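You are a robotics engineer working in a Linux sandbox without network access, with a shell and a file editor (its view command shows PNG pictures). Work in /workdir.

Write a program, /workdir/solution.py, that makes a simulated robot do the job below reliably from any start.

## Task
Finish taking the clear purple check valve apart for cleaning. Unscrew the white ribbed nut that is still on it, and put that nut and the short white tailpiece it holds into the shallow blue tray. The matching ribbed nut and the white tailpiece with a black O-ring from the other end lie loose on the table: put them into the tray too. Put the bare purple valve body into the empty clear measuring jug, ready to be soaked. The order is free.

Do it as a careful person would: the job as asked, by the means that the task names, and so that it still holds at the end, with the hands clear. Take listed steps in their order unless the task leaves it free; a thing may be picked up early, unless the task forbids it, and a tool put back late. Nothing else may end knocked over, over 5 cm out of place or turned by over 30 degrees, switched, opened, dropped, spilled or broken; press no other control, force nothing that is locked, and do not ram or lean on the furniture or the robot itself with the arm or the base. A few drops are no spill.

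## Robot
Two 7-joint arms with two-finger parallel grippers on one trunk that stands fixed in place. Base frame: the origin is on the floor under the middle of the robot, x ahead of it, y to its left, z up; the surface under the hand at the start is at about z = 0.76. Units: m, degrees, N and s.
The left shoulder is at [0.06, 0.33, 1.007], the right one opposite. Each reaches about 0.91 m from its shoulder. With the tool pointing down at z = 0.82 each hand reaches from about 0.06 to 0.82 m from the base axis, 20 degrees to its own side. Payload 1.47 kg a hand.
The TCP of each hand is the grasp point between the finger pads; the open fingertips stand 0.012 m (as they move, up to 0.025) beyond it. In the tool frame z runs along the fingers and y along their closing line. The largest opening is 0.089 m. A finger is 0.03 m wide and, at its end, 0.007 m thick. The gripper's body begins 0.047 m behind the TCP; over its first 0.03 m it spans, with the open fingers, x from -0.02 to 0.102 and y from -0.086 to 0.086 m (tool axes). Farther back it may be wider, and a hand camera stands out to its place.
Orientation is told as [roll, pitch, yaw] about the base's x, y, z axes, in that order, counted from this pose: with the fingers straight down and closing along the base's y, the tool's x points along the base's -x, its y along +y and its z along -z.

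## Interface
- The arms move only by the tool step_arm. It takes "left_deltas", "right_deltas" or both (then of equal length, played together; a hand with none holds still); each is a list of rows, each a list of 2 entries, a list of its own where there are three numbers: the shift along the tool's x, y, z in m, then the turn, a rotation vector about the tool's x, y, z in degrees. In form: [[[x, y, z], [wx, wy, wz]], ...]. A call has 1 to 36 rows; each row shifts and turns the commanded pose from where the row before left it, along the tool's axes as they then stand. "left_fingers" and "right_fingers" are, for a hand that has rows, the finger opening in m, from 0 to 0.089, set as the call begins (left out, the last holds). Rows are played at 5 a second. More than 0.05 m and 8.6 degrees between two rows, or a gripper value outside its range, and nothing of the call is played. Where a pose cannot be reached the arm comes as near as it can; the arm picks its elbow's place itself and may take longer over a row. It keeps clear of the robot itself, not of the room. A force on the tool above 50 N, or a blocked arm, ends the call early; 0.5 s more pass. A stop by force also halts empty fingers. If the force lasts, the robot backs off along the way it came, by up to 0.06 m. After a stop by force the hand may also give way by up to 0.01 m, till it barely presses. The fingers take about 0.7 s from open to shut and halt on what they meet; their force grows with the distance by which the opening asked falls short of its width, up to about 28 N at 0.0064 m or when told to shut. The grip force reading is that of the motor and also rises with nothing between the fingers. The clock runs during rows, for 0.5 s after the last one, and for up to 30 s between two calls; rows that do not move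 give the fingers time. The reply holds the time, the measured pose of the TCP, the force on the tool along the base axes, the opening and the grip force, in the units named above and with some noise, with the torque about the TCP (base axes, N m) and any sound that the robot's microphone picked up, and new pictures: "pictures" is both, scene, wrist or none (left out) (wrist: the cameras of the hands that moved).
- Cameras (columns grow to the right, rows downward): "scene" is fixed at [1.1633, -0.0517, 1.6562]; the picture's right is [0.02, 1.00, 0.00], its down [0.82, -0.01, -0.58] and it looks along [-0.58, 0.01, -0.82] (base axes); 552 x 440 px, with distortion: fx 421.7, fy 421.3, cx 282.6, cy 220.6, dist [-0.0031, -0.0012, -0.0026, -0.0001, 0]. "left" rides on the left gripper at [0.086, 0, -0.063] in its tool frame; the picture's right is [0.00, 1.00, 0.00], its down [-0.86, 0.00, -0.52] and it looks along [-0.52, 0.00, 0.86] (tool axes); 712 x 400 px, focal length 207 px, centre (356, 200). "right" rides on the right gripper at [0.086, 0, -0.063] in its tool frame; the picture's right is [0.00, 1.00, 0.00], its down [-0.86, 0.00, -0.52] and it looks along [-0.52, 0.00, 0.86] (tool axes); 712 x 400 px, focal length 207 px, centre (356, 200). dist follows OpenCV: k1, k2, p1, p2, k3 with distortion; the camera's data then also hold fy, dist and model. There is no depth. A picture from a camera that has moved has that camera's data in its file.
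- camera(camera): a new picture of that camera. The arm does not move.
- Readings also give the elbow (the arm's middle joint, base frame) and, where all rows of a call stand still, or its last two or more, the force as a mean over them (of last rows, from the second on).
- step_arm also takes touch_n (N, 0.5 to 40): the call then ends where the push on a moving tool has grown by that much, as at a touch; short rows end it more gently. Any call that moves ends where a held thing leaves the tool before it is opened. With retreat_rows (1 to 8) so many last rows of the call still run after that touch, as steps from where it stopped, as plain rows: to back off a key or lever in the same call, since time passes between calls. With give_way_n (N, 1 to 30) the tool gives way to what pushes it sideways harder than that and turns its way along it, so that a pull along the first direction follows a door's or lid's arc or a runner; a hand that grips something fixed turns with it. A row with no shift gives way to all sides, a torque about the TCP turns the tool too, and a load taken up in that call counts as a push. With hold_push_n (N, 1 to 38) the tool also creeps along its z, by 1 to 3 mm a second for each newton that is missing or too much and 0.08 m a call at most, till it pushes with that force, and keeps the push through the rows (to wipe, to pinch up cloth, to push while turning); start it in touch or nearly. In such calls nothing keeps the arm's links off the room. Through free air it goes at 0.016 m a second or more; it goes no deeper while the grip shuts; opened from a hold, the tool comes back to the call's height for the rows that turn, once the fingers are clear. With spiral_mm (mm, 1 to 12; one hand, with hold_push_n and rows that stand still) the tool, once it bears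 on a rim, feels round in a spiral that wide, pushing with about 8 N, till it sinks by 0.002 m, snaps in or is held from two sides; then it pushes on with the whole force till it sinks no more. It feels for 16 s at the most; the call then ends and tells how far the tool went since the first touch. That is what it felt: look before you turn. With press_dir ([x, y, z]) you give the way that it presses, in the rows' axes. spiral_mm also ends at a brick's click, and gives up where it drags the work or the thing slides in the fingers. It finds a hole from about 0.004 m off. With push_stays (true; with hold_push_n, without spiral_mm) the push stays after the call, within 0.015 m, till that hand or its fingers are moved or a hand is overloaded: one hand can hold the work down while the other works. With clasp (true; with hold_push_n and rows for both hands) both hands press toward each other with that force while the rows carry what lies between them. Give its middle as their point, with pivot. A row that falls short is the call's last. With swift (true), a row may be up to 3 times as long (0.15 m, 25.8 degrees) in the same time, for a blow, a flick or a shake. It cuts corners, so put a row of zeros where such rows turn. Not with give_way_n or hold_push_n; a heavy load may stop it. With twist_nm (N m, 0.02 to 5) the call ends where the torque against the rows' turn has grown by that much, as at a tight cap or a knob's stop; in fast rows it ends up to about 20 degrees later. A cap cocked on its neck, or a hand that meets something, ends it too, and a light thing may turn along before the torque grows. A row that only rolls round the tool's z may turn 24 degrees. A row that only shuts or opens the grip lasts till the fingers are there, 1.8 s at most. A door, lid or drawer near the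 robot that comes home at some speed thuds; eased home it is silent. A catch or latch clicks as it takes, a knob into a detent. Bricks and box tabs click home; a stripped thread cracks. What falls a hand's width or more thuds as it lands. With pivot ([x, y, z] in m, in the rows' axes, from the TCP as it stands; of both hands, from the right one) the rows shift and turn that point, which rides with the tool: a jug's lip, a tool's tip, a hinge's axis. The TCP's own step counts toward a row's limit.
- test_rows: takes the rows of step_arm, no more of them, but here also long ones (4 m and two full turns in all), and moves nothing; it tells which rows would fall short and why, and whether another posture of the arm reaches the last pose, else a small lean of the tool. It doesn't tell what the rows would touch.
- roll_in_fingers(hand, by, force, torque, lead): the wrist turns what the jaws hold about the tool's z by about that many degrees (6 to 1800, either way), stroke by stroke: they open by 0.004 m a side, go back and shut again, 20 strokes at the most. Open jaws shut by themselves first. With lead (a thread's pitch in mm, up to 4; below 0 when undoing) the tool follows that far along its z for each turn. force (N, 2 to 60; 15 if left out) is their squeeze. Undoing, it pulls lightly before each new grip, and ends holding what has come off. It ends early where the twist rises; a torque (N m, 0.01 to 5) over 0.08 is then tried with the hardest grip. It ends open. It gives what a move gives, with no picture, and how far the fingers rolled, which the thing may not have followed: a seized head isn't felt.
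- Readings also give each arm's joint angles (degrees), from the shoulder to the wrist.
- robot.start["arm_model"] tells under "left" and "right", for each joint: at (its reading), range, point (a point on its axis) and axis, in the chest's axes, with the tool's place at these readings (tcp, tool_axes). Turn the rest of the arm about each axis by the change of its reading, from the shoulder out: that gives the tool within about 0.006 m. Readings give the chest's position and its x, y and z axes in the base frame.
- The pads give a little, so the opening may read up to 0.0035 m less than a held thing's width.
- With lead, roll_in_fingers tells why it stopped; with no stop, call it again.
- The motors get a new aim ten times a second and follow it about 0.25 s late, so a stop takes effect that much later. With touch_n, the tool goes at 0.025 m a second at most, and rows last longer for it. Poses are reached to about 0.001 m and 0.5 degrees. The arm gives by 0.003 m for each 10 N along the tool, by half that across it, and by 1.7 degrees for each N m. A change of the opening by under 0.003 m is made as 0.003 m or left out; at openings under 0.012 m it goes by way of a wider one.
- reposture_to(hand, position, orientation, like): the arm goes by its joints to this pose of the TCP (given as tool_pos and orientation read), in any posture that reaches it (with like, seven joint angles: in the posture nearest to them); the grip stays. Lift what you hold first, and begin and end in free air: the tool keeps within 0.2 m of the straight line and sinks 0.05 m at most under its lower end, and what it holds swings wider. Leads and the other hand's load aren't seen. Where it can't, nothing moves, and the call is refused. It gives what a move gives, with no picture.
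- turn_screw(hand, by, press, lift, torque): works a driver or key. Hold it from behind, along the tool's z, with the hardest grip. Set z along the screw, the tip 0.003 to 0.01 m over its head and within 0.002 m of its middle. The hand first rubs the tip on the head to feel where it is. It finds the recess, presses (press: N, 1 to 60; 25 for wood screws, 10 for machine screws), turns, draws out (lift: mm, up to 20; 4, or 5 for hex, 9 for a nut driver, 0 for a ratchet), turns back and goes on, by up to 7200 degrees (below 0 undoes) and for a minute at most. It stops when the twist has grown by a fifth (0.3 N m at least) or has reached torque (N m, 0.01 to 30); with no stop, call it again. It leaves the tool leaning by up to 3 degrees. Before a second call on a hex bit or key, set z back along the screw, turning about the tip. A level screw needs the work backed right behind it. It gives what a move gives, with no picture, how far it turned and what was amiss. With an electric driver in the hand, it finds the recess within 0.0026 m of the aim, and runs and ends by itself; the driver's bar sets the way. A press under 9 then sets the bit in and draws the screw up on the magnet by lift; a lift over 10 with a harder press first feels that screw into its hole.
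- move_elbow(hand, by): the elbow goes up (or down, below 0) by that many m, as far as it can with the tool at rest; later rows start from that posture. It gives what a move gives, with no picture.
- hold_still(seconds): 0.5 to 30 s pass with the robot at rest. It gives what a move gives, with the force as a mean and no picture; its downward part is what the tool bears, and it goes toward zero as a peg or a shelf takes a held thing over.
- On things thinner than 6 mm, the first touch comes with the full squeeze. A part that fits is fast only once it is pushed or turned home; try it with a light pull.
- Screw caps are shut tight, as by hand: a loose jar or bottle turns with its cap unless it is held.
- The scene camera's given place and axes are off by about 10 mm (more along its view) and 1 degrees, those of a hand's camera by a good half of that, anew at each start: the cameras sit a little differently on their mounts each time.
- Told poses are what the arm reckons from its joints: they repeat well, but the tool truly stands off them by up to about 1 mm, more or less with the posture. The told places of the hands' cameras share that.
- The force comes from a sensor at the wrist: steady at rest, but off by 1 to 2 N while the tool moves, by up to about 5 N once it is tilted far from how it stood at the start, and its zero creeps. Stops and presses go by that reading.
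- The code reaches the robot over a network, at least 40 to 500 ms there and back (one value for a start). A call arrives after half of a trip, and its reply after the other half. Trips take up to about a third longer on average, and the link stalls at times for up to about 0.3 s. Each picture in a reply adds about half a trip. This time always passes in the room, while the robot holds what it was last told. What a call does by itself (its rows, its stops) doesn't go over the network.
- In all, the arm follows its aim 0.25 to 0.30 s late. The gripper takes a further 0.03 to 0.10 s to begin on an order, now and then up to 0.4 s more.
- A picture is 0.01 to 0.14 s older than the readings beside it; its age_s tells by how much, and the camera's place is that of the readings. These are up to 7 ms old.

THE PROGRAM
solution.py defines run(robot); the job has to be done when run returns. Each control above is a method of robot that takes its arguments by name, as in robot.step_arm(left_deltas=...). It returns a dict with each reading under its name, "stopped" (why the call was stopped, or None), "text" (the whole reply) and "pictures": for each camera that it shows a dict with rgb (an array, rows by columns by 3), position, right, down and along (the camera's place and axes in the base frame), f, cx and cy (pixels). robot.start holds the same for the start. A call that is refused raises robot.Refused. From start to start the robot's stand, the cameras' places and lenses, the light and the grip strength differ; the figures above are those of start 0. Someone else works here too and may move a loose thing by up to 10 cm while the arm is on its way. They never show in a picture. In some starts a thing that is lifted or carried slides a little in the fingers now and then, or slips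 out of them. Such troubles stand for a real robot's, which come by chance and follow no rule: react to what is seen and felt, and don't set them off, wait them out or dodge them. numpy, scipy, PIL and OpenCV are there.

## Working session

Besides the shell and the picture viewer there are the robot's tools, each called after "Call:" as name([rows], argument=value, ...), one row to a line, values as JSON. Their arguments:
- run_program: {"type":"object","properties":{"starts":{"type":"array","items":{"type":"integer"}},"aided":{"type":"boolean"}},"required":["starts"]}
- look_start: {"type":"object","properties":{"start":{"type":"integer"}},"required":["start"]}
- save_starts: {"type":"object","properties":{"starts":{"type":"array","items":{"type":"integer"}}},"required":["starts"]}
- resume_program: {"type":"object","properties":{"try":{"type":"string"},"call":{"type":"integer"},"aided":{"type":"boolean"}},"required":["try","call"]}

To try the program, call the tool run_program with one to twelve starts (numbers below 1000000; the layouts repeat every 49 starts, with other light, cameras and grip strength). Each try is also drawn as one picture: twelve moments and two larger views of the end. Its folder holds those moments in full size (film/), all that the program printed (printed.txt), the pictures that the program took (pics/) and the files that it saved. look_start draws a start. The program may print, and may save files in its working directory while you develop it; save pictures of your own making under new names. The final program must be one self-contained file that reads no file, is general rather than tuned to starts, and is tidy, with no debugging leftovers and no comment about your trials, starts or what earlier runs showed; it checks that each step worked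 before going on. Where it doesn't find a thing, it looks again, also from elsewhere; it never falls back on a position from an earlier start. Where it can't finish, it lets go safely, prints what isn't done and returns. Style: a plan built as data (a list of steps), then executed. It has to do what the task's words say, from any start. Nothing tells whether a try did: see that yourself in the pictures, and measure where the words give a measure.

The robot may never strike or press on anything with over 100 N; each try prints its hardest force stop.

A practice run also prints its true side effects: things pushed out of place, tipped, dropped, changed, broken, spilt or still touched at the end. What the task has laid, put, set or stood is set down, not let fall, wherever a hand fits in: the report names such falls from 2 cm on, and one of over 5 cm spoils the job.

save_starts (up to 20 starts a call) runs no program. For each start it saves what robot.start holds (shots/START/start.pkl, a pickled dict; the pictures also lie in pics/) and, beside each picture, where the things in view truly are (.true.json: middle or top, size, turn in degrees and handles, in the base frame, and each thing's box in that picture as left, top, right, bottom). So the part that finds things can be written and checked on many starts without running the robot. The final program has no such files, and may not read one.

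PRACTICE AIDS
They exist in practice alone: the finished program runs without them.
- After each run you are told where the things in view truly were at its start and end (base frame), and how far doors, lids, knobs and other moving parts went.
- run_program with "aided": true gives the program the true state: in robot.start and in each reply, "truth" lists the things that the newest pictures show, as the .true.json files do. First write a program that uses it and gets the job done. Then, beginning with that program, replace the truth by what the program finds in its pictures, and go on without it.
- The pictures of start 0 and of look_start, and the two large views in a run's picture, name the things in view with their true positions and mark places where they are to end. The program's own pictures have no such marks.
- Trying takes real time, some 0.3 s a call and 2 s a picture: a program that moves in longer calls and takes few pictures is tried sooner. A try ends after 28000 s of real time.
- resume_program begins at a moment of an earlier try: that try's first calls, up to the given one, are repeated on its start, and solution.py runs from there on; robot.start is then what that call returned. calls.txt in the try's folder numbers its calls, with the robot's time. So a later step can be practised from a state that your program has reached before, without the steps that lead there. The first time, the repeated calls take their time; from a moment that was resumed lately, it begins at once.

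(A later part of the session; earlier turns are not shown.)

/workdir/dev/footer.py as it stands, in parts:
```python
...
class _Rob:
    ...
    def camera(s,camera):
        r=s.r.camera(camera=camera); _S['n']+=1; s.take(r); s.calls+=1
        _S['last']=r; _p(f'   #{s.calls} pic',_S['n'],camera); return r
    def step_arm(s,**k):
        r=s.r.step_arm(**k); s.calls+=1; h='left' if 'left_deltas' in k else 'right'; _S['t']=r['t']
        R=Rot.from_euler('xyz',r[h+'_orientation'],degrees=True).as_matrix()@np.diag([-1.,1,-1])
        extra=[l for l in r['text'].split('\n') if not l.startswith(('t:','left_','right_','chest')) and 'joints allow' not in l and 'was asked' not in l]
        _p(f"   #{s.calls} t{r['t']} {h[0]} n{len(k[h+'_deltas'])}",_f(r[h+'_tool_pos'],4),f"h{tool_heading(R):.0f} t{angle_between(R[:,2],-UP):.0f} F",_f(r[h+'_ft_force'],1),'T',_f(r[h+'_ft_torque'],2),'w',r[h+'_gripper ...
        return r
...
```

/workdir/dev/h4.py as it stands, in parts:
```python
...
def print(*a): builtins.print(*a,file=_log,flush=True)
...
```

```bash
cd /workdir/runs/038_start64; awk '/FAULT/{f=NR} {a[NR]=$0} END{for(i=f-3;i<f+95;i++)print a[i]}' log.txt | cut -c1-200
```

```text
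        nut [0.614 -0.181 0.778] tilt 0 s=1.00 ERR [1.4 0.1 0.5] (0)
        nut [0.570 -0.131 0.778] tilt 0 s=1.00 ERR [0.3 0.2 0.5] (0)
STEP the tailpiece is lifted off and laid in the tray t=251.5 cpu=10
FAULT stale valve body with its tailpiece [-0.089 0.007 0.000]
   #119 t255.3 r n8 [0.4139 0.0664 0.9877] h41 t0 F [-0.2 0.1 -0.1] T [-0.02 -0.02 -0.02] w 0.0748 [0 18 55 99 -16 71 18]  
   take the valve body with its tailpiece cost 0.00 room 151.8
   #120 pic 26 right
      refit valve body with its tailpiece [0.413 0.066 0.824] tilt 0 s=0.00 ERR [-87.9 7.3 0.5] (0) by [0.0 0.0 0.0]
TROUBLE Trouble('the valve body with its tailpiece is not where it was seen')
STEP the tray, the jug, the valve and its loose parts are found t=255.3 cpu=10
   #121 t258.3 r n7 [0.4093 0.0269 1.0231] h83 t31 F [0.0 1.3 -0.8] T [-0.11 0.03 -0.02] w 0.0887 [-13 -16 47 126 46 52 -74]  
   take a viewpoint cost 0.00 room 96.5
   #122 pic 27 right
   see_all 
        tray [0.590 -0.150 0.760] tilt 0 s=0.77 ERR [0.3 0.1 0.0] (0)
        jug [0.886 0.011 0.760] tilt 0 s=0.84 ERR [-14.5 10.5 0.0] (0)
        valve [0.502 0.060 0.824] tilt 0 s=0.57 ERR [0.8 1.3 0.5] (0)
        tailpiece [0.559 -0.208 0.780] tilt 0 s=0.97 ERR [0.8 -0.5 0.0] (0)
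        nut [0.614 -0.181 0.778] tilt 0 s=1.00 ERR [1.4 0.1 0.5] (0)
        nut [0.570 -0.131 0.778] tilt 0 s=1.00 ERR [0.3 0.2 0.5] (0)
        signs []
STEP the nut is unscrewed and laid in the tray t=258.3 cpu=11
   #123 t262.9 r n12 [0.3001 -0.4007 1.1005] h60 t0 F [0.9 0.4 -0.1] T [-0.06 0.11 0.00] w 0.0887 [-31 -44 9 131 6 93 -85]  
   take its parking place cost 0.00 room 328.0
   #124 reposture right [-3 -44 -8 131 -6 93 -69] None
   #125 t267.9 l n12 [0.5030 0.1203 0.8351] h-90 t90 F [0.7 -1.7 -1.4] T [-0.28 0.05 -0.10] w 0.0887 [-2 39 -3 121 87 93 -160]  
   take the valve cost 0.00 room 8.5
   #126 pic 28 left
      refit valve [0.500 0.063 0.824] tilt 0 s=0.46 ERR [-0.5 3.5 0.5] (0) by [-1.3 2.2 0.0]
   #127 t271.7 l n12 [0.4999 0.0662 0.8228] h-89 t90 F [0.1 -1.5 -1.5] T [-0.28 0.05 -0.04] w 0.0884 [2 41 1 121 93 89 -162]  
   #128 t273.7 l n1 [0.4996 0.0665 0.8227] h-89 t90 F [0.3 -1.6 -1.5] T [-0.33 0.04 -0.07] w 0.0603 [2 41 1 121 93 89 -162]  
   #129 t278.0 r n13 [0.5026 0.0607 0.9868] h72 t0 F [0.4 0.3 -0.2] T [-0.04 0.07 -0.02] w 0.0795 [21 25 26 83 -11 74 -23]  
   take the nut on the valve cost 0.00 room 54.5
   #130 pic 29 right
   #131 t284.9 r n23 [0.4994 0.0632 0.9838] h-108 t0 F [0.4 0.3 0.0] T [-0.03 0.08 -0.01] w 0.0795 [41 23 1 84 -0 73 150]  
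   take the nut on the valve cost 0.00 room 54.5
   #132 pic 30 right
   #133 t286.8 r n3 [0.5031 0.0624 0.9371] h-108 t0 F [0.5 0.2 0.0] T [-0.02 0.08 -0.01] w 0.0795 [41 25 0 89 -0 66 150]  
   #134 t289.7 r n10 [0.5014 0.0625 0.8917] h-108 t0 F [0.3 0.2 0.2] T [-0.02 0.06 -0.01] w 0.0795 [42 27 0 93 -0 60 150]  
   reach_for_nut valve [0.505 0.069 0.823] tilt 6 s=0.50 ERR [5.1 11.1 -0.8] (0) | nut [0.502 0.063 0.884] tilt 6 s=0.00 ERR [-67.6 193.8 105.8] (0)
   #135 t291.9 r n1 [0.5017 0.0625 0.8922] h-108 t0 F [0.5 0.3 0.0] T [-0.02 0.03 -0.02] w 0.0516 [42 27 0 93 -1 60 150]  
TROUBLE Trouble('the right fingers closed to 0.052 m instead of 0.063 m')
   #136 t293.2 r n1 [0.5017 0.0625 0.8921] h-108 t0 F [0.2 0.2 0.1] T [-0.01 0.05 -0.01] w 0.0653 [42 27 0 93 -1 60 150]  
   #137 t294.6 r n3 [0.5015 0.0626 0.9470] h-108 t0 F [0.3 0.4 -0.1] T [-0.05 0.05 -0.01] w 0.0653 [42 24 0 88 -0 68 150]  
   #138 t295.9 l n2 [0.4996 0.0661 0.8227] h-89 t90 F [0.8 -1.6 -1.0] T [-0.25 0.09 -0.14] w 0.0603 [2 41 1 121 93 89 -162] STOP 
   #139 t297.2 l n1 [0.4997 0.0661 0.8227] h-89 t90 F [0.5 -1.5 -1.2] T [-0.24 0.04 -0.10] w 0.0748 [2 41 1 121 93 89 -162]  
   #140 t298.7 l n3 [0.4986 0.1207 0.8227] h-89 t90 F [0.6 -1.7 -1.5] T [-0.28 0.03 -0.11] w 0.0748 [-3 41 -2 121 87 93 -162]  
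STEP the tray, the jug, the valve and its loose parts are found t=298.7 cpu=11
   #141 t302.1 l n12 [0.2982 0.4000 1.0986] h-60 t0 F [0.3 0.3 0.3] T [-0.04 0.04 0.01] w 0.0887 [-17 -44 0 132 0 92 -76]  
   take its parking place cost 0.00 room 230.6
   #142 t307.9 r n24 [0.4959 0.0297 1.0222] h77 t31 F [0.3 1.0 -0.8] T [-0.07 0.05 -0.01] w 0.0887 [16 1 18 115 30 44 -62]  
   take a viewpoint cost 0.00 room 95.3
   #143 pic 31 right
   see_all 
        tray [0.590 -0.150 0.760] tilt 0 s=0.77 ERR [0.3 0.1 0.0] (0)
        jug [0.886 0.011 0.760] tilt 0 s=0.84 ERR [-14.5 10.5 0.0] (0)
        None
        tailpiece [0.559 -0.208 0.780] tilt 0 s=0.97 ERR [0.8 -0.5 0.0] (0)
        nut [0.614 -0.181 0.778] tilt 0 s=1.00 ERR [1.4 0.1 0.5] (0)
        nut [0.570 -0.131 0.778] tilt 0 s=1.00 ERR [0.3 0.2 0.5] (0)
        signs []
   #144 t310.9 r n4 [0.6040 -0.0366 1.0209] h66 t31 F [0.5 1.2 -0.5] T [-0.10 0.06 -0.02] w 0.0887 [11 12 13 103 26 45 -58]  
   take a viewpoint cost 0.00 room 116.3
   #145 pic 32 right
   see_all 
        tray [0.590 -0.150 0.760] tilt 0 s=0.77 ERR [0.3 0.1 0.0] (0)
        jug [0.886 0.011 0.760] tilt 0 s=0.84 ERR [-14.5 10.5 0.0] (0)
        valve body with its tailpiece [0.499 0.057 0.824] tilt 0 s=0.66 ERR [-0.9 -1.0 -0.5] (0)
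        tailpiece [0.559 -0.208 0.780] tilt 0 s=0.97 ERR [0.8 -0.5 0.0] (0)
        nut [0.614 -0.181 0.778] tilt 0 s=1.00 ERR [1.4 0.1 0.5] (0)
        nut [0.570 -0.131 0.778] tilt 0 s=1.00 ERR [0.3 0.2 0.5] (0)
        signs ['[0.81 -0.19]']
STEP the tailpiece is lifted off and laid in the tray t=310.9 cpu=14
   #146 t315.2 r n5 [0.4988 0.0572 0.9881] h41 t0 F [0.2 0.3 0.0] T [-0.04 0.04 -0.01] w 0.0748 [33 22 11 84 -5 74 3]  
   take the valve body with its tailpiece cost 0.00 room 151.8
   #147 pic 33 right
      refit valve body with its tailpiece [0.500 0.059 0.824] tilt 0 s=0.59 ERR [0.2 1.4 -0.5] (0) by [1.1 2.3 0.0]
   #148 t319.0 r n12 [0.4995 0.0592 0.9278] h41 t0 F [0.4 0.2 0.1] T [-0.03 0.06 -0.01] w 0.0748 [32 25 11 91 -5 65 4]  
   #149 t321.0 r n1 [0.5004 0.0596 0.9281] h41 t0 F [0.4 0.3 0.1] T [-0.06 0.06 -0.01] w 0.042 [32 25 11 91 -5 65 3]  
   #150 t322.3 r n2 [0.5004 0.0597 0.9461] h41 t0 F [0.3 0.1 -0.4] T [-0.02 0.06 -0.01] w 0.042 [32 24 11 89 -5 68 3]  
   #151 t324.1 r n3 [0.5536 -0.0099 0.9459] h41 t0 F [0.5 0.1 -0.2] T [-0.03 0.09 0.00] w 0.042 [26 24 9 89 -4 67 -6]  
   #152 t326.5 r n4 [0.6178 -0.0949 0.8524] h33 t0 F [0.3 0.2 -0.4] T [-0.03 0.06 -0.01] w 0.042 [19 33 5 91 -3 56 -8]  
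   take a place in the tray cost 0.68 room 3.9
      moved outlet tailpiece [0.5, 0.059, 0.903] -> [0.617, -0.095, 0.827] 180
   #153 pic 34 right
   see_load tailpiece [0.619 -0.093 0.829] tilt 0 s=0.77 ERR [2.2 2.0 2.4] (180) sup 0.77
      refit tray [0.592 -0.149 0.760] tilt 0 s=0.81 ERR [1.6 1.3 0.0] (0) by [1.3 1.2 0.0]
   #154 t329.2 r n1 [0.6186 -0.0970 0.8485] h33 t0 F [0.4 0.1 -0.3] T [-0.01 0.08 -0.01] w 0.042 [18 33 5 92 -3 55 -9]  
   take a place in the tray cost 0.66 room 3.9
   #155 t331.3 r n6 [0.6183 -0.0963 0.8234] h33 t0 F [0.3 0.1 -0.4] T [-0.01 0.06 0.00] w 0.042 [19 35 5 93 -3 52 -8]  
   #156 t334.1 r n12 [0.6187 -0.0962 0.8052] h33 t0 F [0.2 0.1 0.2] T [-0.02 0.07 0.00] w 0.042 [19 36 5 94 -3 50 -8] STOP 
   #157 t335.4 r n1 [0.6187 -0.0962 0.8051] h33 t0 F [0.3 0.3 0.0] T [-0.04 0.05 -0.01] w 0.0484 [19 36 5 94 -3 50 -8]  
   #158 t336.8 r n3 [0.6186 -0.0962 0.8599] h33 t0 F [0.1 0.1 0.3] T [-0.02 0.02 -0.01] w 0.0484 [18 32 5 91 -3 57 -9]  
   #159 t338.8 r n5 [0.5671 -0.1811 0.8818] h54 t31 F [0.4 1.2 -0.5] T [-0.11 0.06 -0.04] w 0.0884 [-10 8 23 131 45 24 -80]  
   take a viewpoint cost 0.00 room 71.5
      moved outlet tailpiece [0.617, -0.095, 0.827] -> [0.618, -0.096, 0.78] 180
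   #160 pic 35 right
      refit tray [0.590 -0.150 0.760] tilt 0 s=0.73 ERR [0.3 -0.2 0.0] (0) by [-1.3 -1.5 0.0]
```

View /workdir/runs/038_start69/film.png

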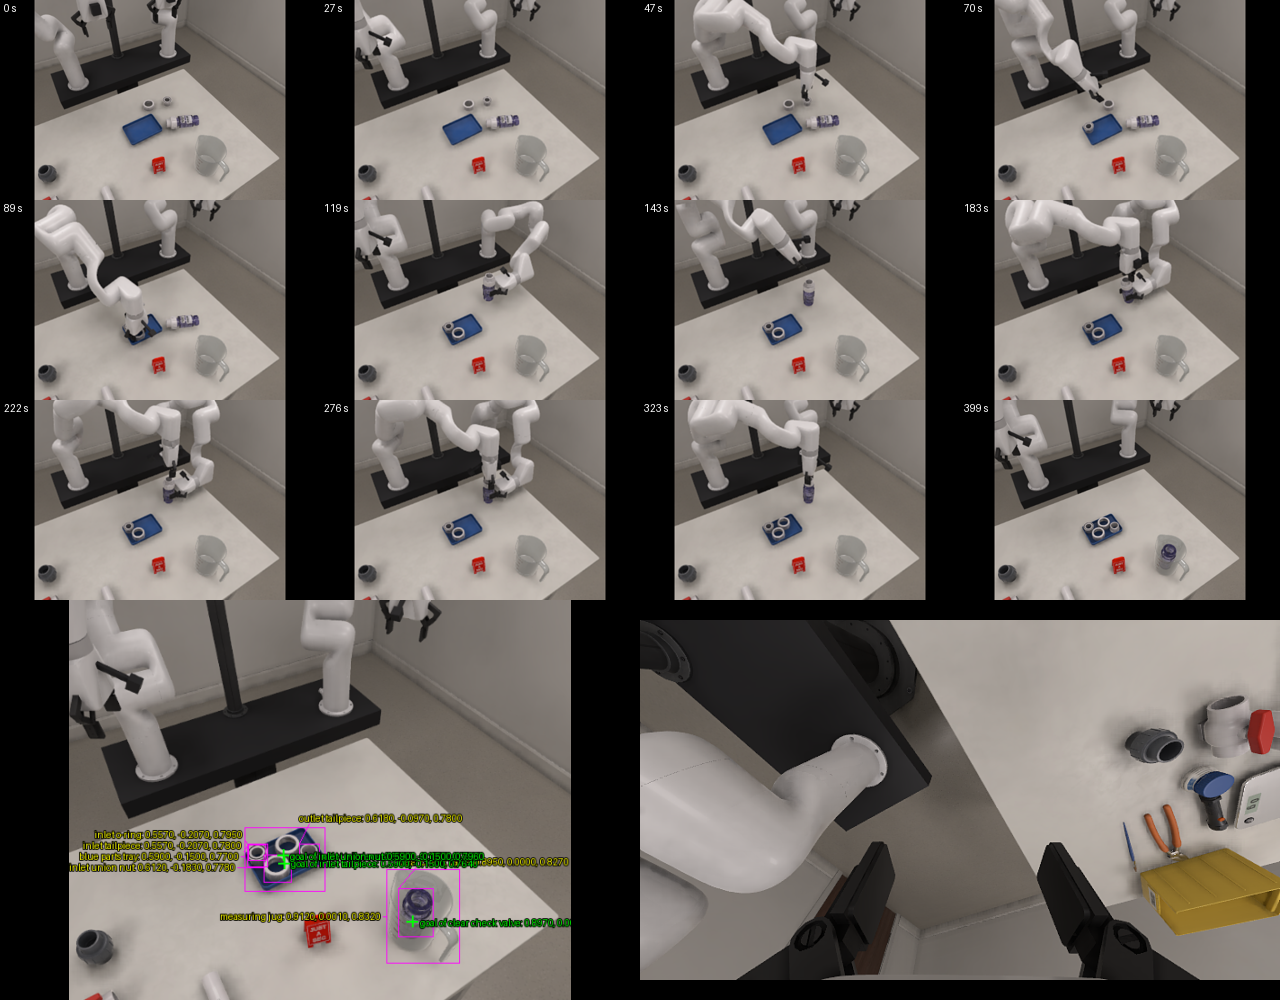

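```bash
cd /workdir/runs; sed -n 86,96p 038_start69/calls.txt | cut -c1-400; for d in 02[5-9]_* 03[0-9]_*; do [ -f $d/log.txt ] && awk -v d=$d '/reach_for_nut/{n=3; s=""} n>=0&&/#/{ if(n>0){match($0,/T \[[^]]*\] w [0-9.]*/); s=s" | "substr($0,RSTART,RLENGTH); n--; if(n==0){print d, s; n=-1}} } BEGIN{n=-1}' $d/log.txt; done | cut -c1-150
```

```text
86 168.6 s camera
87 170.2 s step_arm
88 173.0 s step_arm
89 174.8 s step_arm
90 176.8 s step_arm
91 181.1 s step_arm
92 182.6 s step_arm
93 183.8 s step_arm
94 185.0 s step_arm
95 186.4 s step_arm
96 189.9 s step_arm
033_start37  | T [-0.05 0.03 0.05] w 0.0632 | T [-0.05 0.03 -0.91] w 0.0616 | T [-0.44 -0.10 -0.02] w 0.0616
033_start38  | T [0.02 0.03 -0.01] w 0.0627 | T [-0.01 0.07 -0.92] w 0.0612 | T [-0.06 0.03 -0.05] w 0.0615
033_start39  | T [0.00 -0.06 0.02] w 0.0632 | T [0.06 -0.23 -0.97] w 0.0616 | T [0.41 0.15 -0.05] w 0.0616
033_start40  | T [-0.08 0.03 -0.01] w 0.0627 | T [-0.02 0.12 -0.93] w 0.0615 | T [-0.35 -0.07 -0.05] w 0.0615
033_start41  | T [-0.05 0.01 0.04] w 0.0628 | T [-0.18 -0.07 -0.78] w 0.0615 | T [0.17 -0.23 -0.04] w 0.0615
033_start42  | T [0.11 -0.04 -0.03] w 0.0626 | T [-0.09 -0.07 -1.01] w 0.0616 | T [-0.04 0.11 0.04] w 0.0616
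034_start43  | T [-0.21 -0.10 -0.09] w 0.0633 | T [0.24 -0.05 -0.68] w 0.0616 | T [-0.58 -0.34 -0.06] w 0.0616
034_start44  | T [-0.08 -0.04 -0.03] w 0.0632 | T [0.04 -0.03 -0.99] w 0.0616 | T [-0.19 -0.13 -0.07] w 0.0616
034_start45  | T [-0.06 0.02 -0.07] w 0.0631 | T [0.02 0.01 -1.01] w 0.0616 | T [-0.02 -0.20 -0.05] w 0.0616
034_start46  | T [-0.05 0.06 0.04] w 0.0628 | T [0.00 0.06 -0.99] w 0.0616 | T [-0.26 0.03 0.04] w 0.0616
034_start47  | T [0.11 0.02 -0.01] w 0.0634 | T [-0.02 0.03 -0.95] w 0.0617 | T [-0.26 0.00 0.03] w 0.0617
034_start48  | T [0.12 0.12 0.00] w 0.0634 | T [0.06 0.01 -0.95] w 0.0616 | T [0.35 0.06 -0.02] w 0.0616
034_start49  | T [0.06 0.06 0.01] w 0.0633 | T [-0.06 0.03 -0.95] w 0.0615 | T [0.02 0.22 0.03] w 0.0615
034_start50  | T [-0.02 -0.02 -0.01] w 0.0631 | T [-0.11 -0.01 -0.82] w 0.0616 | T [0.33 0.07 -0.04] w 0.0616
034_start51  | T [0.13 0.04 0.03] w 0.0631 | T [0.03 0.01 -0.87] w 0.0627 | T [-0.08 0.06 -0.03] w 0.0627
034_start52  | T [-0.07 0.04 0.01] w 0.0628 | T [0.13 0.02 -1.00] w 0.0615 | T [-0.39 0.01 -0.02] w 0.0615
034_start53  | T [-0.15 -0.01 0.01] w 0.0631 | T [-0.03 -0.06 -0.95] w 0.0617 | T [-0.24 -0.16 -0.02] w 0.0617
034_start54  | T [0.11 -0.01 0.00] w 0.0631 | T [-0.18 0.09 -0.62] w 0.0616 | T [0.49 0.10 -0.04] w 0.0616
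035_start56  | T [0.02 0.03 -0.03] w 0.0633 | T [0.03 0.01 -0.96] w 0.0615 | T [-0.12 -0.04 -0.05] w 0.0615
035_start57  | T [0.00 0.11 0.01] w 0.0626 | T [-0.06 0.03 -1.03] w 0.0616 | T [0.04 -0.17 -0.08] w 0.0616
035_start60  | T [0.01 -0.06 0.05] w 0.0624 | T [0.11 -0.11 -0.25] w 0.0616 | T [0.56 0.09 -0.06] w 0.0616
037_start55  | T [-0.02 0.04 -0.02] w 0.0631 | T [0.00 0.00 -0.97] w 0.0616 | T [0.02 0.11 0.00] w 0.0616
037_start56  | T [0.01 0.07 -0.04] w 0.0633 | T [0.01 0.05 -0.89] w 0.0625 | T [0.00 0.06 -0.01] w 0.062
037_start58  | T [0.01 -0.22 0.01] w 0.0632 | T [-0.05 -0.01 -0.89] w 0.0616 | T [-0.26 -0.24 -0.06] w 0.0616
037_start59  | T [-0.12 0.06 0.01] w 0.0633 | T [-0.07 -0.02 -0.95] w 0.0615 | T [0.36 -0.10 -0.05] w 0.0615
037_start61  | T [0.01 -0.03 -0.03] w 0.0632 | T [-0.09 0.04 -0.94] w 0.0616 | T [-0.44 -0.03 0.05] w 0.0616
037_start62  | T [0.11 -0.22 0.05] w 0.0632 | T [0.02 -0.05 -0.78] w 0.0615 | T [0.08 -0.15 -0.07] w 0.0615
038_start63  | T [0.04 0.04 0.02] w 0.0632 | T [-0.02 0.05 -0.96] w 0.0616 | T [-0.01 -0.06 -0.04] w 0.0616
038_start64  | T [-0.02 -0.03 -0.04] w 0.0632 | T [-0.01 0.06 -0.88] w 0.0621 | T [-0.17 0.09 -0.06] w 0.0623
038_start64  | T [-0.02 0.03 -0.02] w 0.0516 | T [-0.01 0.05 -0.01] w 0.0653 | T [-0.05 0.05 -0.01] w 0.0653
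038_start65  | T [-0.14 -0.18 -0.01] w 0.0615 | T [-0.14 -0.25 -0.09] w 0.0615 | T [0.42 0.00 -0.01] w 0.0615
038_start66  | T [0.01 -0.01 0.00] w 0.0632 | T [0.02 0.06 -0.71] w 0.0632 | T [0.37 0.15 -0.04] w 0.062
038_start67  | T [-0.03 -0.05 0.03] w 0.0629 | T [0.09 -0.11 -0.83] w 0.0615 | T [-0.10 0.14 -0.03] w 0.0615
038_start68  | T [-0.01 0.05 0.01] w 0.0632 | T [0.17 -0.01 -0.95] w 0.0616 | T [0.25 -0.11 -0.05] w 0.0616
038_start69  | T [-0.09 0.04 -0.01] w 0.0632 | T [-0.01 -0.03 -0.87] w 0.0616 | T [0.10 0.00 -0.01] w 0.0019
038_start69  | T [-0.25 0.03 0.05] w 0.0616 | T [-0.19 0.04 -0.06] w 0.0616 | T [0.22 -0.07 -0.02] w 0.0616
038_start70  | T [-0.16 0.04 -0.02] w 0.0632 | T [-0.10 0.08 -0.96] w 0.0616 | T [-0.51 -0.03 -0.04] w 0.0616
```

```bash
cd /workdir/runs; sed -n 192,212p 038_start69/log.txt | cut -c1-220; ls 038_start69 038_start69/film
```

```text
   take its parking place cost 0.00 room 328.0
   #79 t153.3 l n12 [0.5000 0.1208 0.8317] h-89 t90 F [-0.5 -0.2 -0.2] T [0.00 -0.02 0.11] w 0.0888 [-1 39 -4 121 87 94 -161]  
   take the valve cost 0.00 room 8.5
   #80 pic 24 left
      refit valve [0.500 0.062 0.824] tilt 0 s=0.73 ERR [0.1 2.0 0.5] (0) by [0.3 2.0 0.0]
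   #81 t157.0 l n12 [0.5002 0.0648 0.8236] h-90 t90 F [-0.2 0.1 -0.4] T [-0.06 -0.02 0.05] w 0.0888 [3 41 -0 120 93 89 -161]  
   #82 t158.9 l n1 [0.5003 0.0649 0.8236] h-90 t90 F [0.1 0.1 -0.4] T [-0.08 -0.01 0.04] w 0.0605 [3 41 -0 120 93 89 -161]  
   #83 t162.4 r n13 [0.5014 0.0621 0.9835] h72 t0 F [0.0 0.8 -1.2] T [-0.10 0.01 0.00] w 0.0799 [22 26 26 83 -12 74 -23]  
   take the nut on the valve cost 0.00 room 54.5
   #84 pic 25 right
   #85 t168.3 r n23 [0.5017 0.0605 0.9847] h-109 t0 F [0.2 0.3 -0.3] T [-0.04 0.03 -0.01] w 0.0799 [42 23 -0 84 0 73 150]  
   take the nut on the valve cost 0.00 room 54.5
   #86 pic 26 right
   #87 t170.2 r n3 [0.4993 0.0610 0.9381] h-108 t0 F [0.2 0.2 -0.3] T [-0.03 0.02 -0.01] w 0.0799 [42 24 -0 90 -0 66 150]  
   #88 t173.0 r n10 [0.4993 0.0600 0.8923] h-108 t0 F [0.4 0.3 -0.6] T [-0.04 0.07 -0.01] w 0.0799 [42 26 -0 94 0 60 150]  
   reach_for_nut valve [0.499 0.061 0.824] tilt 1 s=0.58 ERR [-0.9 1.0 0.0] (0) | nut [0.499 0.060 0.885] tilt 1 s=0.00 ERR [-0.8 0.4 -0.0] (0)
   #89 t174.8 r n1 [0.4995 0.0599 0.8939] h-109 t0 F [2.3 -1.1 2.1] T [-0.09 0.04 -0.01] w 0.0632 [42 26 -0 94 0 60 150]  
   #90 t176.8 r n6 [0.4995 0.0603 0.8936] h-80 t0 F [3.2 1.7 -0.5] T [-0.01 -0.03 -0.87] w 0.0616 [38 26 4 94 -2 59 123]  
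   #91 t181.1 r n14 [0.5166 0.0591 0.9069] h-170 t3 F [3.9 1.1 -3.0] T [0.10 0.00 -0.01] w 0.0019 [1 36 52 92 -32 64 -130] STOP ['stopped in row 14 (right hand): the held thing left the tool; the commanded pose is now th
TROUBLE Trouble('the right arm was stopped: stopped in row 14 (right hand): the held thing left the tool; the commanded pose is now the measured one')
   #92 t182.6 r n3 [0.5158 0.0591 0.9617] h-171 t3 F [0.2 0.3 -0.5] T [-0.05 0.03 -0.01] w 0.0 [1 34 53 86 -29 71 -131] STOP ['stopped in row 3 (right hand): the held thing left the tool; the commanded pose is now the me
038_start69:
calls.txt
film
film.png
log.txt
pics
printed.txt
shot01_left.pkl
shot02_left.pkl
shot03_left.pkl
shot04_left.pkl
shot05_left.pkl
shot06_right.pkl
shot07_right.pkl
shot08_right.pkl
shot09_right.pkl
shot10_right.pkl
shot11_right.pkl
shot12_right.pkl
shot13_right.pkl
shot14_right.pkl
shot15_right.pkl
shot16_right.pkl
shot17_right.pkl
shot18_left.pkl
shot19_left.pkl
shot20_left.pkl
shot21_left.pkl
shot22_right.pkl
shot23_right.pkl
shot24_left.pkl
shot25_right.pkl
shot26_right.pkl
shot27_right.pkl
shot28_right.pkl
shot29_left.pkl
shot30_right.pkl
shot31_right.pkl
shot32_right.pkl
shot33_right.pkl
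shot34_right.pkl
shot35_right.pkl
shot36_right.pkl
shot37_left.pkl
shot38_left.pkl
shot39_left.pkl
shot40_left.pkl
shot41_right.pkl
solution.py

038_start69/film:
00_0s.png
01_27s.png
02_47s.png
03_70s.png
04_89s.png
05_119s.png
06_143s.png
07_183s.png
08_222s.png
09_276s.png
10_323s.png
11_399s.png
```

```bash
cd /workdir; cat > solution.py <<'E'
import numpy as np
def run(robot):
    def show(tag,r):
        tr={t['name']:t for t in r.get('truth') or []}
        s=' '.join(f"{n[:10]} yaw {tr[n].get('yaw')} z {tr[n]['centre']}" for n in ('clear check valve','outlet union nut') if n in tr)
        print(tag,r['right_tool_pos'],r['right_orientation'],'F',r['right_ft_force'],'T',r['right_ft_torque'],r['right_gripper_width'],r['right_finger_force'],'L',r['left_ft_torque'],r['left_gripper_width'],r['stopped'],s)
    r=robot.camera(camera='right'); show(0,r)
    a=0
    for i in range(22):
        n=2
        r=robot.step_arm(right_deltas=[[[0,0,-0.003*5/360],[0,0,-5]]]*n,pictures='wrist'); a+=5*n
        show(a,r)
E
```

```text
(no output)
```

Call:
resume_program(try="038_start69", call=89, aided=true)

```text
start 69: the program crashed; ended at 175 s after 1 calls; force stops 0; side effects: valve is still touched; outlet nut is still touched; picture: runs/039_start69/film.png
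truly, at the start (base frame, m): clear check valve middle [0.674, 0.05, 0.791], turned -24.0 degrees; outlet tailpiece middle [0.641, -0.023, 0.791], turned 156.0 degrees; blue parts tray middle [0.59, -0.15, 0.77], turned -90.0 degrees; inlet tailpiece middle [0.5, 0.05, 0.776], turned -90.0 degrees; parts tray top [0.59, -0.15, 0.764], turned -90.0 degrees; inlet union nut middle [0.47, -0.05, 0.774], turned -90.0 degrees; measuring jug middle [0.915, 0.0, 0.832], turned 0.0 degrees; inlet o-ring middle [0.5, 0.05, 0.791], turned -90.0 degrees
truly, at the end (base frame, m): clear check valve middle [0.499, 0.06, 0.824], turned -1.0 degrees; outlet tailpiece middle [0.499, 0.06, 0.903], turned 179.0 degrees; blue parts tray middle [0.59, -0.15, 0.77], turned -90.0 degrees; inlet tailpiece middle [0.557, -0.207, 0.78], turned -92.0 degrees; parts tray top [0.59, -0.15, 0.764], turned -90.0 degrees; inlet union nut middle [0.612, -0.183, 0.778], turned -104.0 degrees; measuring jug middle [0.915, 0.0, 0.832], turned 0.0 degrees; outlet union nut middle [0.499, 0.06, 0.885], turned -1.0 degrees; inlet o-ring middle [0.557, -0.207, 0.795], turned -92.0 degrees; red desk sign middle [0.796, -0.179, 0.807], turned -106.0 degrees; desk sign back leaf middle [0.815, -0.185, 0.807], turned to 0.0 degrees (shut -20.0, open 0.0)
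truly, parts that move: desk sign back leaf turns from -20 (shut) to 0 (open) degrees: 0 at the start, 0 to 0 on the way, 0 at the end
Traceback (most recent call last):
  File "solution.py", line 7, in run
    r=robot.camera(camera='right'); show(0,r)
                                    ~~~~^^^^^
  File "solution.py", line 6, in show
    print(tag,r['right_tool_pos'],r['right_orientation'],'F',r['right_ft_force'],'T',r['right_ft_torque'],r['right_gripper_width'],r['right_finger_force'],'L',r['left_ft_torque'],r['left_gripper_width'],r['stopped'],s)
              ~^^^^^^^^^^^^^^^^^^
KeyError: 'right_tool_pos'
```

```bash
cd /workdir; sed -i "s/r=robot.camera(camera='right'); show(0,r)/r=robot.step_arm(right_deltas=[[[0,0,0],[0,0,0]]],pictures='both'); show(0,r)/; s/pictures='wrist'/pictures='both'/" solution.py
```

```text
(no output)
```

Call:
resume_program(try="038_start69", call=89, aided=true)

```text
start 69: the program ran to its end; ended at 209 s after 23 calls; force stops 0; side effects: valve is still touched; outlet nut is still touched; picture: runs/040_start69/film.png
truly, at the start (base frame, m): clear check valve middle [0.674, 0.05, 0.791], turned -24.0 degrees; outlet tailpiece middle [0.641, -0.023, 0.791], turned 156.0 degrees; blue parts tray middle [0.59, -0.15, 0.77], turned -90.0 degrees; inlet tailpiece middle [0.5, 0.05, 0.776], turned -90.0 degrees; parts tray top [0.59, -0.15, 0.764], turned -90.0 degrees; inlet union nut middle [0.47, -0.05, 0.774], turned -90.0 degrees; measuring jug middle [0.915, 0.0, 0.832], turned 0.0 degrees; inlet o-ring middle [0.5, 0.05, 0.791], turned -90.0 degrees
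truly, at the end (base frame, m): clear check valve middle [0.499, 0.061, 0.824], turned 8.0 degrees; outlet tailpiece middle [0.499, 0.06, 0.905], turned 19.0 degrees; blue parts tray middle [0.59, -0.15, 0.77], turned -90.0 degrees; inlet tailpiece middle [0.557, -0.207, 0.78], turned -92.0 degrees; parts tray top [0.59, -0.15, 0.764], turned -90.0 degrees; inlet union nut middle [0.612, -0.183, 0.778], turned -104.0 degrees; measuring jug middle [0.915, 0.0, 0.832], turned 0.0 degrees; outlet union nut middle [0.499, 0.06, 0.886], turned -161.0 degrees; inlet o-ring middle [0.557, -0.207, 0.795], turned -92.0 degrees; red desk sign middle [0.796, -0.179, 0.807], turned -106.0 degrees; desk sign back leaf middle [0.815, -0.185, 0.807], turned to 0.0 degrees (shut -20.0, open 0.0)
truly, parts that move: desk sign back leaf turns from -20 (shut) to 0 (open) degrees: 0 at the start, 0 to 0 on the way, 0 at the end
z [0.499, 0.061, 0.824] outlet uni yaw 90.0 z [0.499, 0.061, 0.885]
120 [0.4998, 0.0604, 0.8943] [-0.2, -0.1, -168.7] F [3.6, 3.6, 0.5] T [-0.11, 0.01, -0.06] 0.0616 23.6 L [0.26, -0.18, 0.0] 0.0599 None clear chec yaw 8.0 z [0.499, 0.061, 0.824] outlet uni yaw 99.0 z [0.499, 0.06, 0.886]
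130 [0.4997, 0.0602, 0.8944] [-0.3, 0.2, -158.8] F [3.6, 2.4, 1.3] T [0.11, 0.06, -0.03] 0.0616 24.0 L [-0.18, -0.2, 0.05] 0.0605 None clear chec yaw 8.0 z [0.499, 0.061, 0.824] outlet uni yaw 109.0 z [0.499, 0.06, 0.886]
140 [0.4995, 0.06, 0.8945] [-0.2, 0.1, -148.5] F [2.3, 1.1, 2.6] T [0.12, 0.06, -0.07] 0.0616 23.6 L [-0.16, -0.12, 0.1] 0.0605 None clear chec yaw 8.0 z [0.499, 0.06, 0.824] outlet uni yaw 120.0 z [0.499, 0.06, 0.886]
150 [0.4997, 0.0607, 0.8944] [-0.2, -0.1, -138.8] F [1.1, 0.4, 4.4] T [0.0, 0.01, -0.07] 0.0616 23.3 L [-0.3, 0.03, 0.05] 0.0605 None clear chec yaw 8.0 z [0.499, 0.061, 0.824] outlet uni yaw 129.0 z [0.499, 0.06, 0.886]
160 [0.4994, 0.0605, 0.8945] [-0.1, 0.2, -128.7] F [2.1, 2.3, 3.0] T [0.0, -0.06, -0.07] 0.0616 24.0 L [-0.1, -0.04, 0.07] 0.0605 None clear chec yaw 8.0 z [0.499, 0.061, 0.824] outlet uni yaw 140.0 z [0.499, 0.06, 0.886]
170 [0.4993, 0.0604, 0.8946] [0.0, 0.1, -119.0] F [2.7, 1.0, 3.6] T [0.1, -0.01, -0.07] 0.0616 23.3 L [-0.29, -0.03, 0.07] 0.0605 None clear chec yaw 8.0 z [0.499, 0.061, 0.824] outlet uni yaw 149.0 z [0.499, 0.06, 0.886]
180 [0.4992, 0.0605, 0.8947] [0.1, 0.1, -108.8] F [3.1, 3.1, 2.4] T [-0.08, -0.05, -0.07] 0.0616 23.9 L [0.1, -0.08, 0.1] 0.0605 None clear chec yaw 8.0 z [0.499, 0.061, 0.824] outlet uni yaw 159.0 z [0.499, 0.06, 0.886]
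190 [0.4992, 0.0604, 0.8948] [0.1, 0.2, -98.7] F [1.7, 1.0, 3.9] T [0.0, 0.06, -0.07] 0.0616 23.8 L [-0.13, -0.02, 0.08] 0.0605 None clear chec yaw 8.0 z [0.499, 0.061, 0.824] outlet uni yaw 170.0 z [0.499, 0.06, 0.886]
200 [0.4993, 0.0604, 0.8948] [0.0, 0.2, -88.8] F [2.2, 0.7, 4.3] T [0.1, -0.2, -0.04] 0.0616 24.3 L [-0.35, 0.12, 0.07] 0.0605 None clear chec yaw 8.0 z [0.499, 0.061, 0.824] outlet uni yaw 179.0 z [0.499, 0.06, 0.886]
210 [0.4993, 0.0605, 0.8948] [0.2, 0.3, -78.9] F [1.5, -0.6, 4.8] T [0.1, 0.01, -0.05] 0.0616 23.5 L [-0.36, 0.03, 0.05] 0.0605 None clear chec yaw 8.0 z [0.499, 0.061, 0.824] outlet uni yaw -171.0 z [0.499, 0.06, 0.886]
220 [0.4991, 0.0606, 0.8949] [0.3, 0.2, -68.9] F [3.2, 2.0, 2.8] T [0.05, -0.04, -0.06] 0.0616 23.4 L [-0.14, -0.03, 0.08] 0.0599 None clear chec yaw 8.0 z [0.499, 0.061, 0.824] outlet uni yaw -161.0 z [0.499, 0.06, 0.886]
```

```bash
cd /workdir; head -14 runs/040_start69/printed.txt | cut -c1-260
```

```text
0 [0.4992, 0.06, 0.8936] [-0.1, -0.1, 71.1] F [2.5, -0.9, 2.3] T [-0.14, 0.05, 0.01] 0.0632 27.5 L [0.09, -0.12, -0.07] 0.0605 None clear chec yaw -1.0 z [0.499, 0.06, 0.824] outlet uni yaw -1.0 z [0.499, 0.06, 0.885]
10 [0.4997, 0.0591, 0.8932] [-0.1, 0.0, 80.0] F [2.2, -1.5, 0.5] T [-0.04, -0.03, -0.63] 0.0632 27.0 L [-0.12, -0.05, 0.63] 0.0605 None clear chec yaw 1.0 z [0.5, 0.06, 0.824] outlet uni yaw 1.0 z [0.5, 0.06, 0.885]
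20 [0.4993, 0.0598, 0.8933] [0.0, -0.1, 90.2] F [2.2, 0.5, -0.2] T [0.05, -0.08, -0.51] 0.0613 23.2 L [-0.06, 0.0, 0.52] 0.0605 None clear chec yaw 0.0 z [0.499, 0.059, 0.824] outlet uni yaw 0.0 z [0.499, 0.059, 0.885]
30 [0.4993, 0.0599, 0.8933] [-0.2, -0.2, 99.9] F [3.1, 1.9, -0.6] T [0.06, -0.03, -0.88] 0.0616 23.2 L [0.04, -0.06, 0.9] 0.0599 None clear chec yaw 9.0 z [0.499, 0.06, 0.824] outlet uni yaw 9.0 z [0.499, 0.06, 0.885]
40 [0.4998, 0.0597, 0.8933] [-0.1, -0.3, 109.9] F [2.8, 1.9, 0.0] T [0.14, -0.18, -0.92] 0.0616 23.7 L [-0.14, -0.04, 0.94] 0.0599 None clear chec yaw 10.0 z [0.5, 0.061, 0.824] outlet uni yaw 18.0 z [0.5, 0.06, 0.885]
50 [0.4998, 0.0599, 0.8934] [0.0, -0.1, 120.8] F [2.6, 2.3, 1.2] T [-0.03, 0.07, -0.43] 0.0616 24.1 L [0.15, -0.14, 0.45] 0.0599 None clear chec yaw 9.0 z [0.5, 0.06, 0.824] outlet uni yaw 29.0 z [0.5, 0.06, 0.885]
60 [0.4995, 0.0596, 0.8935] [-0.1, -0.3, 131.4] F [1.6, -0.1, 2.8] T [0.06, -0.04, -0.05] 0.0616 23.9 L [-0.24, 0.1, 0.1] 0.0599 None clear chec yaw 8.0 z [0.499, 0.06, 0.824] outlet uni yaw 39.0 z [0.499, 0.06, 0.885]
70 [0.4996, 0.0601, 0.8936] [-0.1, -0.3, 141.4] F [3.1, 2.0, 2.1] T [-0.29, 0.02, -0.08] 0.0616 24.0 L [0.38, -0.12, 0.09] 0.0599 None clear chec yaw 8.0 z [0.499, 0.061, 0.824] outlet uni yaw 49.0 z [0.499, 0.061, 0.885]
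80 [0.4998, 0.0602, 0.8936] [0.0, -0.3, 151.4] F [1.3, -0.8, 2.7] T [0.23, -0.04, -0.06] 0.0616 23.8 L [-0.39, 0.12, 0.12] 0.0599 None clear chec yaw 8.0 z [0.499, 0.061, 0.824] outlet uni yaw 60.0 z [0.499, 0.061, 0.885]
90 [0.4995, 0.0595, 0.8938] [-0.2, -0.2, 161.1] F [2.1, -0.1, 2.2] T [0.27, -0.01, -0.05] 0.0616 24.1 L [-0.47, -0.02, 0.09] 0.0599 None clear chec yaw 8.0 z [0.499, 0.06, 0.824] outlet uni yaw 69.0 z [0.499, 0.06, 0.885]
100 [0.4996, 0.0601, 0.8941] [-0.3, -0.1, 171.4] F [2.6, 1.4, 2.4] T [-0.19, 0.01, -0.08] 0.0616 23.3 L [0.19, -0.1, 0.13] 0.0599 None clear chec yaw 8.0 z [0.499, 0.061, 0.824] outlet uni yaw 80.0 z [0.499, 0.06, 0.885]
110 [0.4998, 0.0605, 0.8942] [-0.2, -0.1, -178.6] F [2.4, 0.5, 1.5] T [0.31, -0.04, -0.04] 0.0616 23.4 L [-0.5, -0.04, 0.07] 0.0599 None clear chec yaw 8.0 z [0.499, 0.061, 0.824] outlet uni yaw 90.0 z [0.499, 0.061, 0.885]
120 [0.4998, 0.0604, 0.8943] [-0.2, -0.1, -168.7] F [3.6, 3.6, 0.5] T [-0.11, 0.01, -0.06] 0.0616 23.6 L [0.26, -0.18, 0.0] 0.0599 None clear chec yaw 8.0 z [0.499, 0.061, 0.824] outlet uni yaw 99.0 z [0.499, 0.06, 0.886]
130 [0.4997, 0.0602, 0.8944] [-0.3, 0.2, -158.8] F [3.6, 2.4, 1.3] T [0.11, 0.06, -0.03] 0.0616 24.0 L [-0.18, -0.2, 0.05] 0.0605 None clear chec yaw 8.0 z [0.499, 0.061, 0.824] outlet uni yaw 109.0 z [0.499, 0.06, 0.886]
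```

```bash
cd /workdir; cat > solution.py <<'E'
import numpy as np
def run(robot):
    def show(tag,r):
        tr={t['name']:t for t in r.get('truth') or []}
        s=' '.join(f"{n[:10]} yaw {tr[n].get('yaw')} {tr[n]['centre']} {tr[n].get('tilt')}" for n in ('clear check valve','outlet union nut','outlet tailpiece') if n in tr)
        print(tag,r['t'],r['right_tool_pos'],r['right_orientation'],'F',r['right_ft_force'],'T',r['right_ft_torque'],r['right_gripper_width'],'L',r['left_tool_pos'],r['left_ft_force'],r['left_gripper_width'],r['stopped'],s)
    print(robot.start['text'])
    for c in ('scene','left','right'):
        r=robot.camera(camera=c); print([ (t['name'],t['centre'],t.get('yaw'),t.get('tilt')) for t in r['truth'] if 'outlet' in t['name'] or 'check' in t['name']])
E
```

```text
(no output)
```

Call:
resume_program(try="038_start69", call=91, aided=true)

```text
start 69: the program ran to its end; ended at 182 s after 3 calls; force stops 0; side effects: valve is still touched; outlet nut is still touched; picture: runs/041_start69/film.png
truly, at the start (base frame, m): clear check valve middle [0.674, 0.05, 0.791], turned -24.0 degrees; outlet tailpiece middle [0.641, -0.023, 0.791], turned 156.0 degrees; blue parts tray middle [0.59, -0.15, 0.77], turned -90.0 degrees; inlet tailpiece middle [0.5, 0.05, 0.776], turned -90.0 degrees; parts tray top [0.59, -0.15, 0.764], turned -90.0 degrees; inlet union nut middle [0.47, -0.05, 0.774], turned -90.0 degrees; measuring jug middle [0.915, 0.0, 0.832], turned 0.0 degrees; inlet o-ring middle [0.5, 0.05, 0.791], turned -90.0 degrees
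truly, at the end (base frame, m): clear check valve middle [0.48, 0.062, 0.827], turned 32.0 degrees; outlet tailpiece middle [0.469, 0.054, 0.906], turned -134.0 degrees; blue parts tray middle [0.59, -0.15, 0.77], turned -90.0 degrees; inlet tailpiece middle [0.557, -0.207, 0.78], turned -92.0 degrees; parts tray top [0.59, -0.15, 0.764], turned -90.0 degrees; inlet union nut middle [0.612, -0.183, 0.778], turned -104.0 degrees; measuring jug middle [0.915, 0.0, 0.832], turned 0.0 degrees; valve flap middle [0.481, 0.065, 0.81], turned to -0.0 degrees (shut 0.0, open 50.0); outlet union nut middle [0.471, 0.056, 0.888], turned 46.0 degrees; inlet o-ring middle [0.557, -0.207, 0.795], turned -92.0 degrees; red desk sign middle [0.796, -0.179, 0.807], turned -106.0 degrees; desk sign back leaf middle [0.815, -0.185, 0.807], turned to 0.0 degrees (shut -20.0, open 0.0)
truly, parts that move: desk sign back leaf turns from -20 (shut) to 0 (open) degrees: 0 at the start, 0 to 0 on the way, 0 at the end; valve flap turns from 0 (shut) to 50 (open) degrees: -0 at the start, -0 to -0 on the way, -0 at the end
t: 181.1
left_tool_pos: [0.4808, 0.0517, 0.8223]
left_orientation: [-100.6, 87.8, -11.9]
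left_ft_force: [-3.5, -1.6, 0.3]
left_ft_torque: [0.01, -0.36, -0.02]
left_gripper_width: 0.0632
left_finger_force: 22.6
left_joint angles: [3.6, 40.2, 0.7, 122.5, 92.7, 89.1, -164.9]
left_elbow: [0.289, 0.3148, 1.1969]
right_tool_pos: [0.5164, 0.0591, 0.9066]
right_orientation: [1.1, -2.6, 9.5]
right_ft_force: [3.9, 1.1, -3.0]
right_ft_torque: [0.1, 0.0, -0.01]
right_gripper_width: 0.0019
right_finger_force: 24.1
right_joint angles: [0.8, 36.4, 51.6, 91.8, -31.8, 64.2, -129.8]
right_elbow: [0.2598, -0.2858, 1.224]
right joints allow a turn about the tool's z of: [330.0, -60.0]
chest position: [0.0003, -0.0001, 1.007]
chest axes: [[1.0, 0.0001, 0.0], [-0.0001, 1.0, 0.0], [0.0, 0.0, 1.0]]
stopped in row 14 (right hand): the held thing left the tool; the commanded pose is now the measured one
[('clear check valve', [0.48, 0.062, 0.827], 32.0, 10), ('outlet tailpiece', [0.469, 0.054, 0.906], -134.0, 170), ('outlet union nut', [0.471, 0.056, 0.888], 46.0, 10)]
[('clear check valve', [0.48, 0.062, 0.827], 32.0, 10), ('outlet tailpiece', [0.469, 0.054, 0.906], -134.0, 170), ('outlet union nut', [0.471, 0.056, 0.888], 46.0, 10)]
[('clear check valve', [0.48, 0.062, 0.827], 32.0, 10), ('outlet tailpiece', [0.469, 0.054, 0.906], -134.0, 170), ('outlet union nut', [0.471, 0.056, 0.888], 46.0, 10)]
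```

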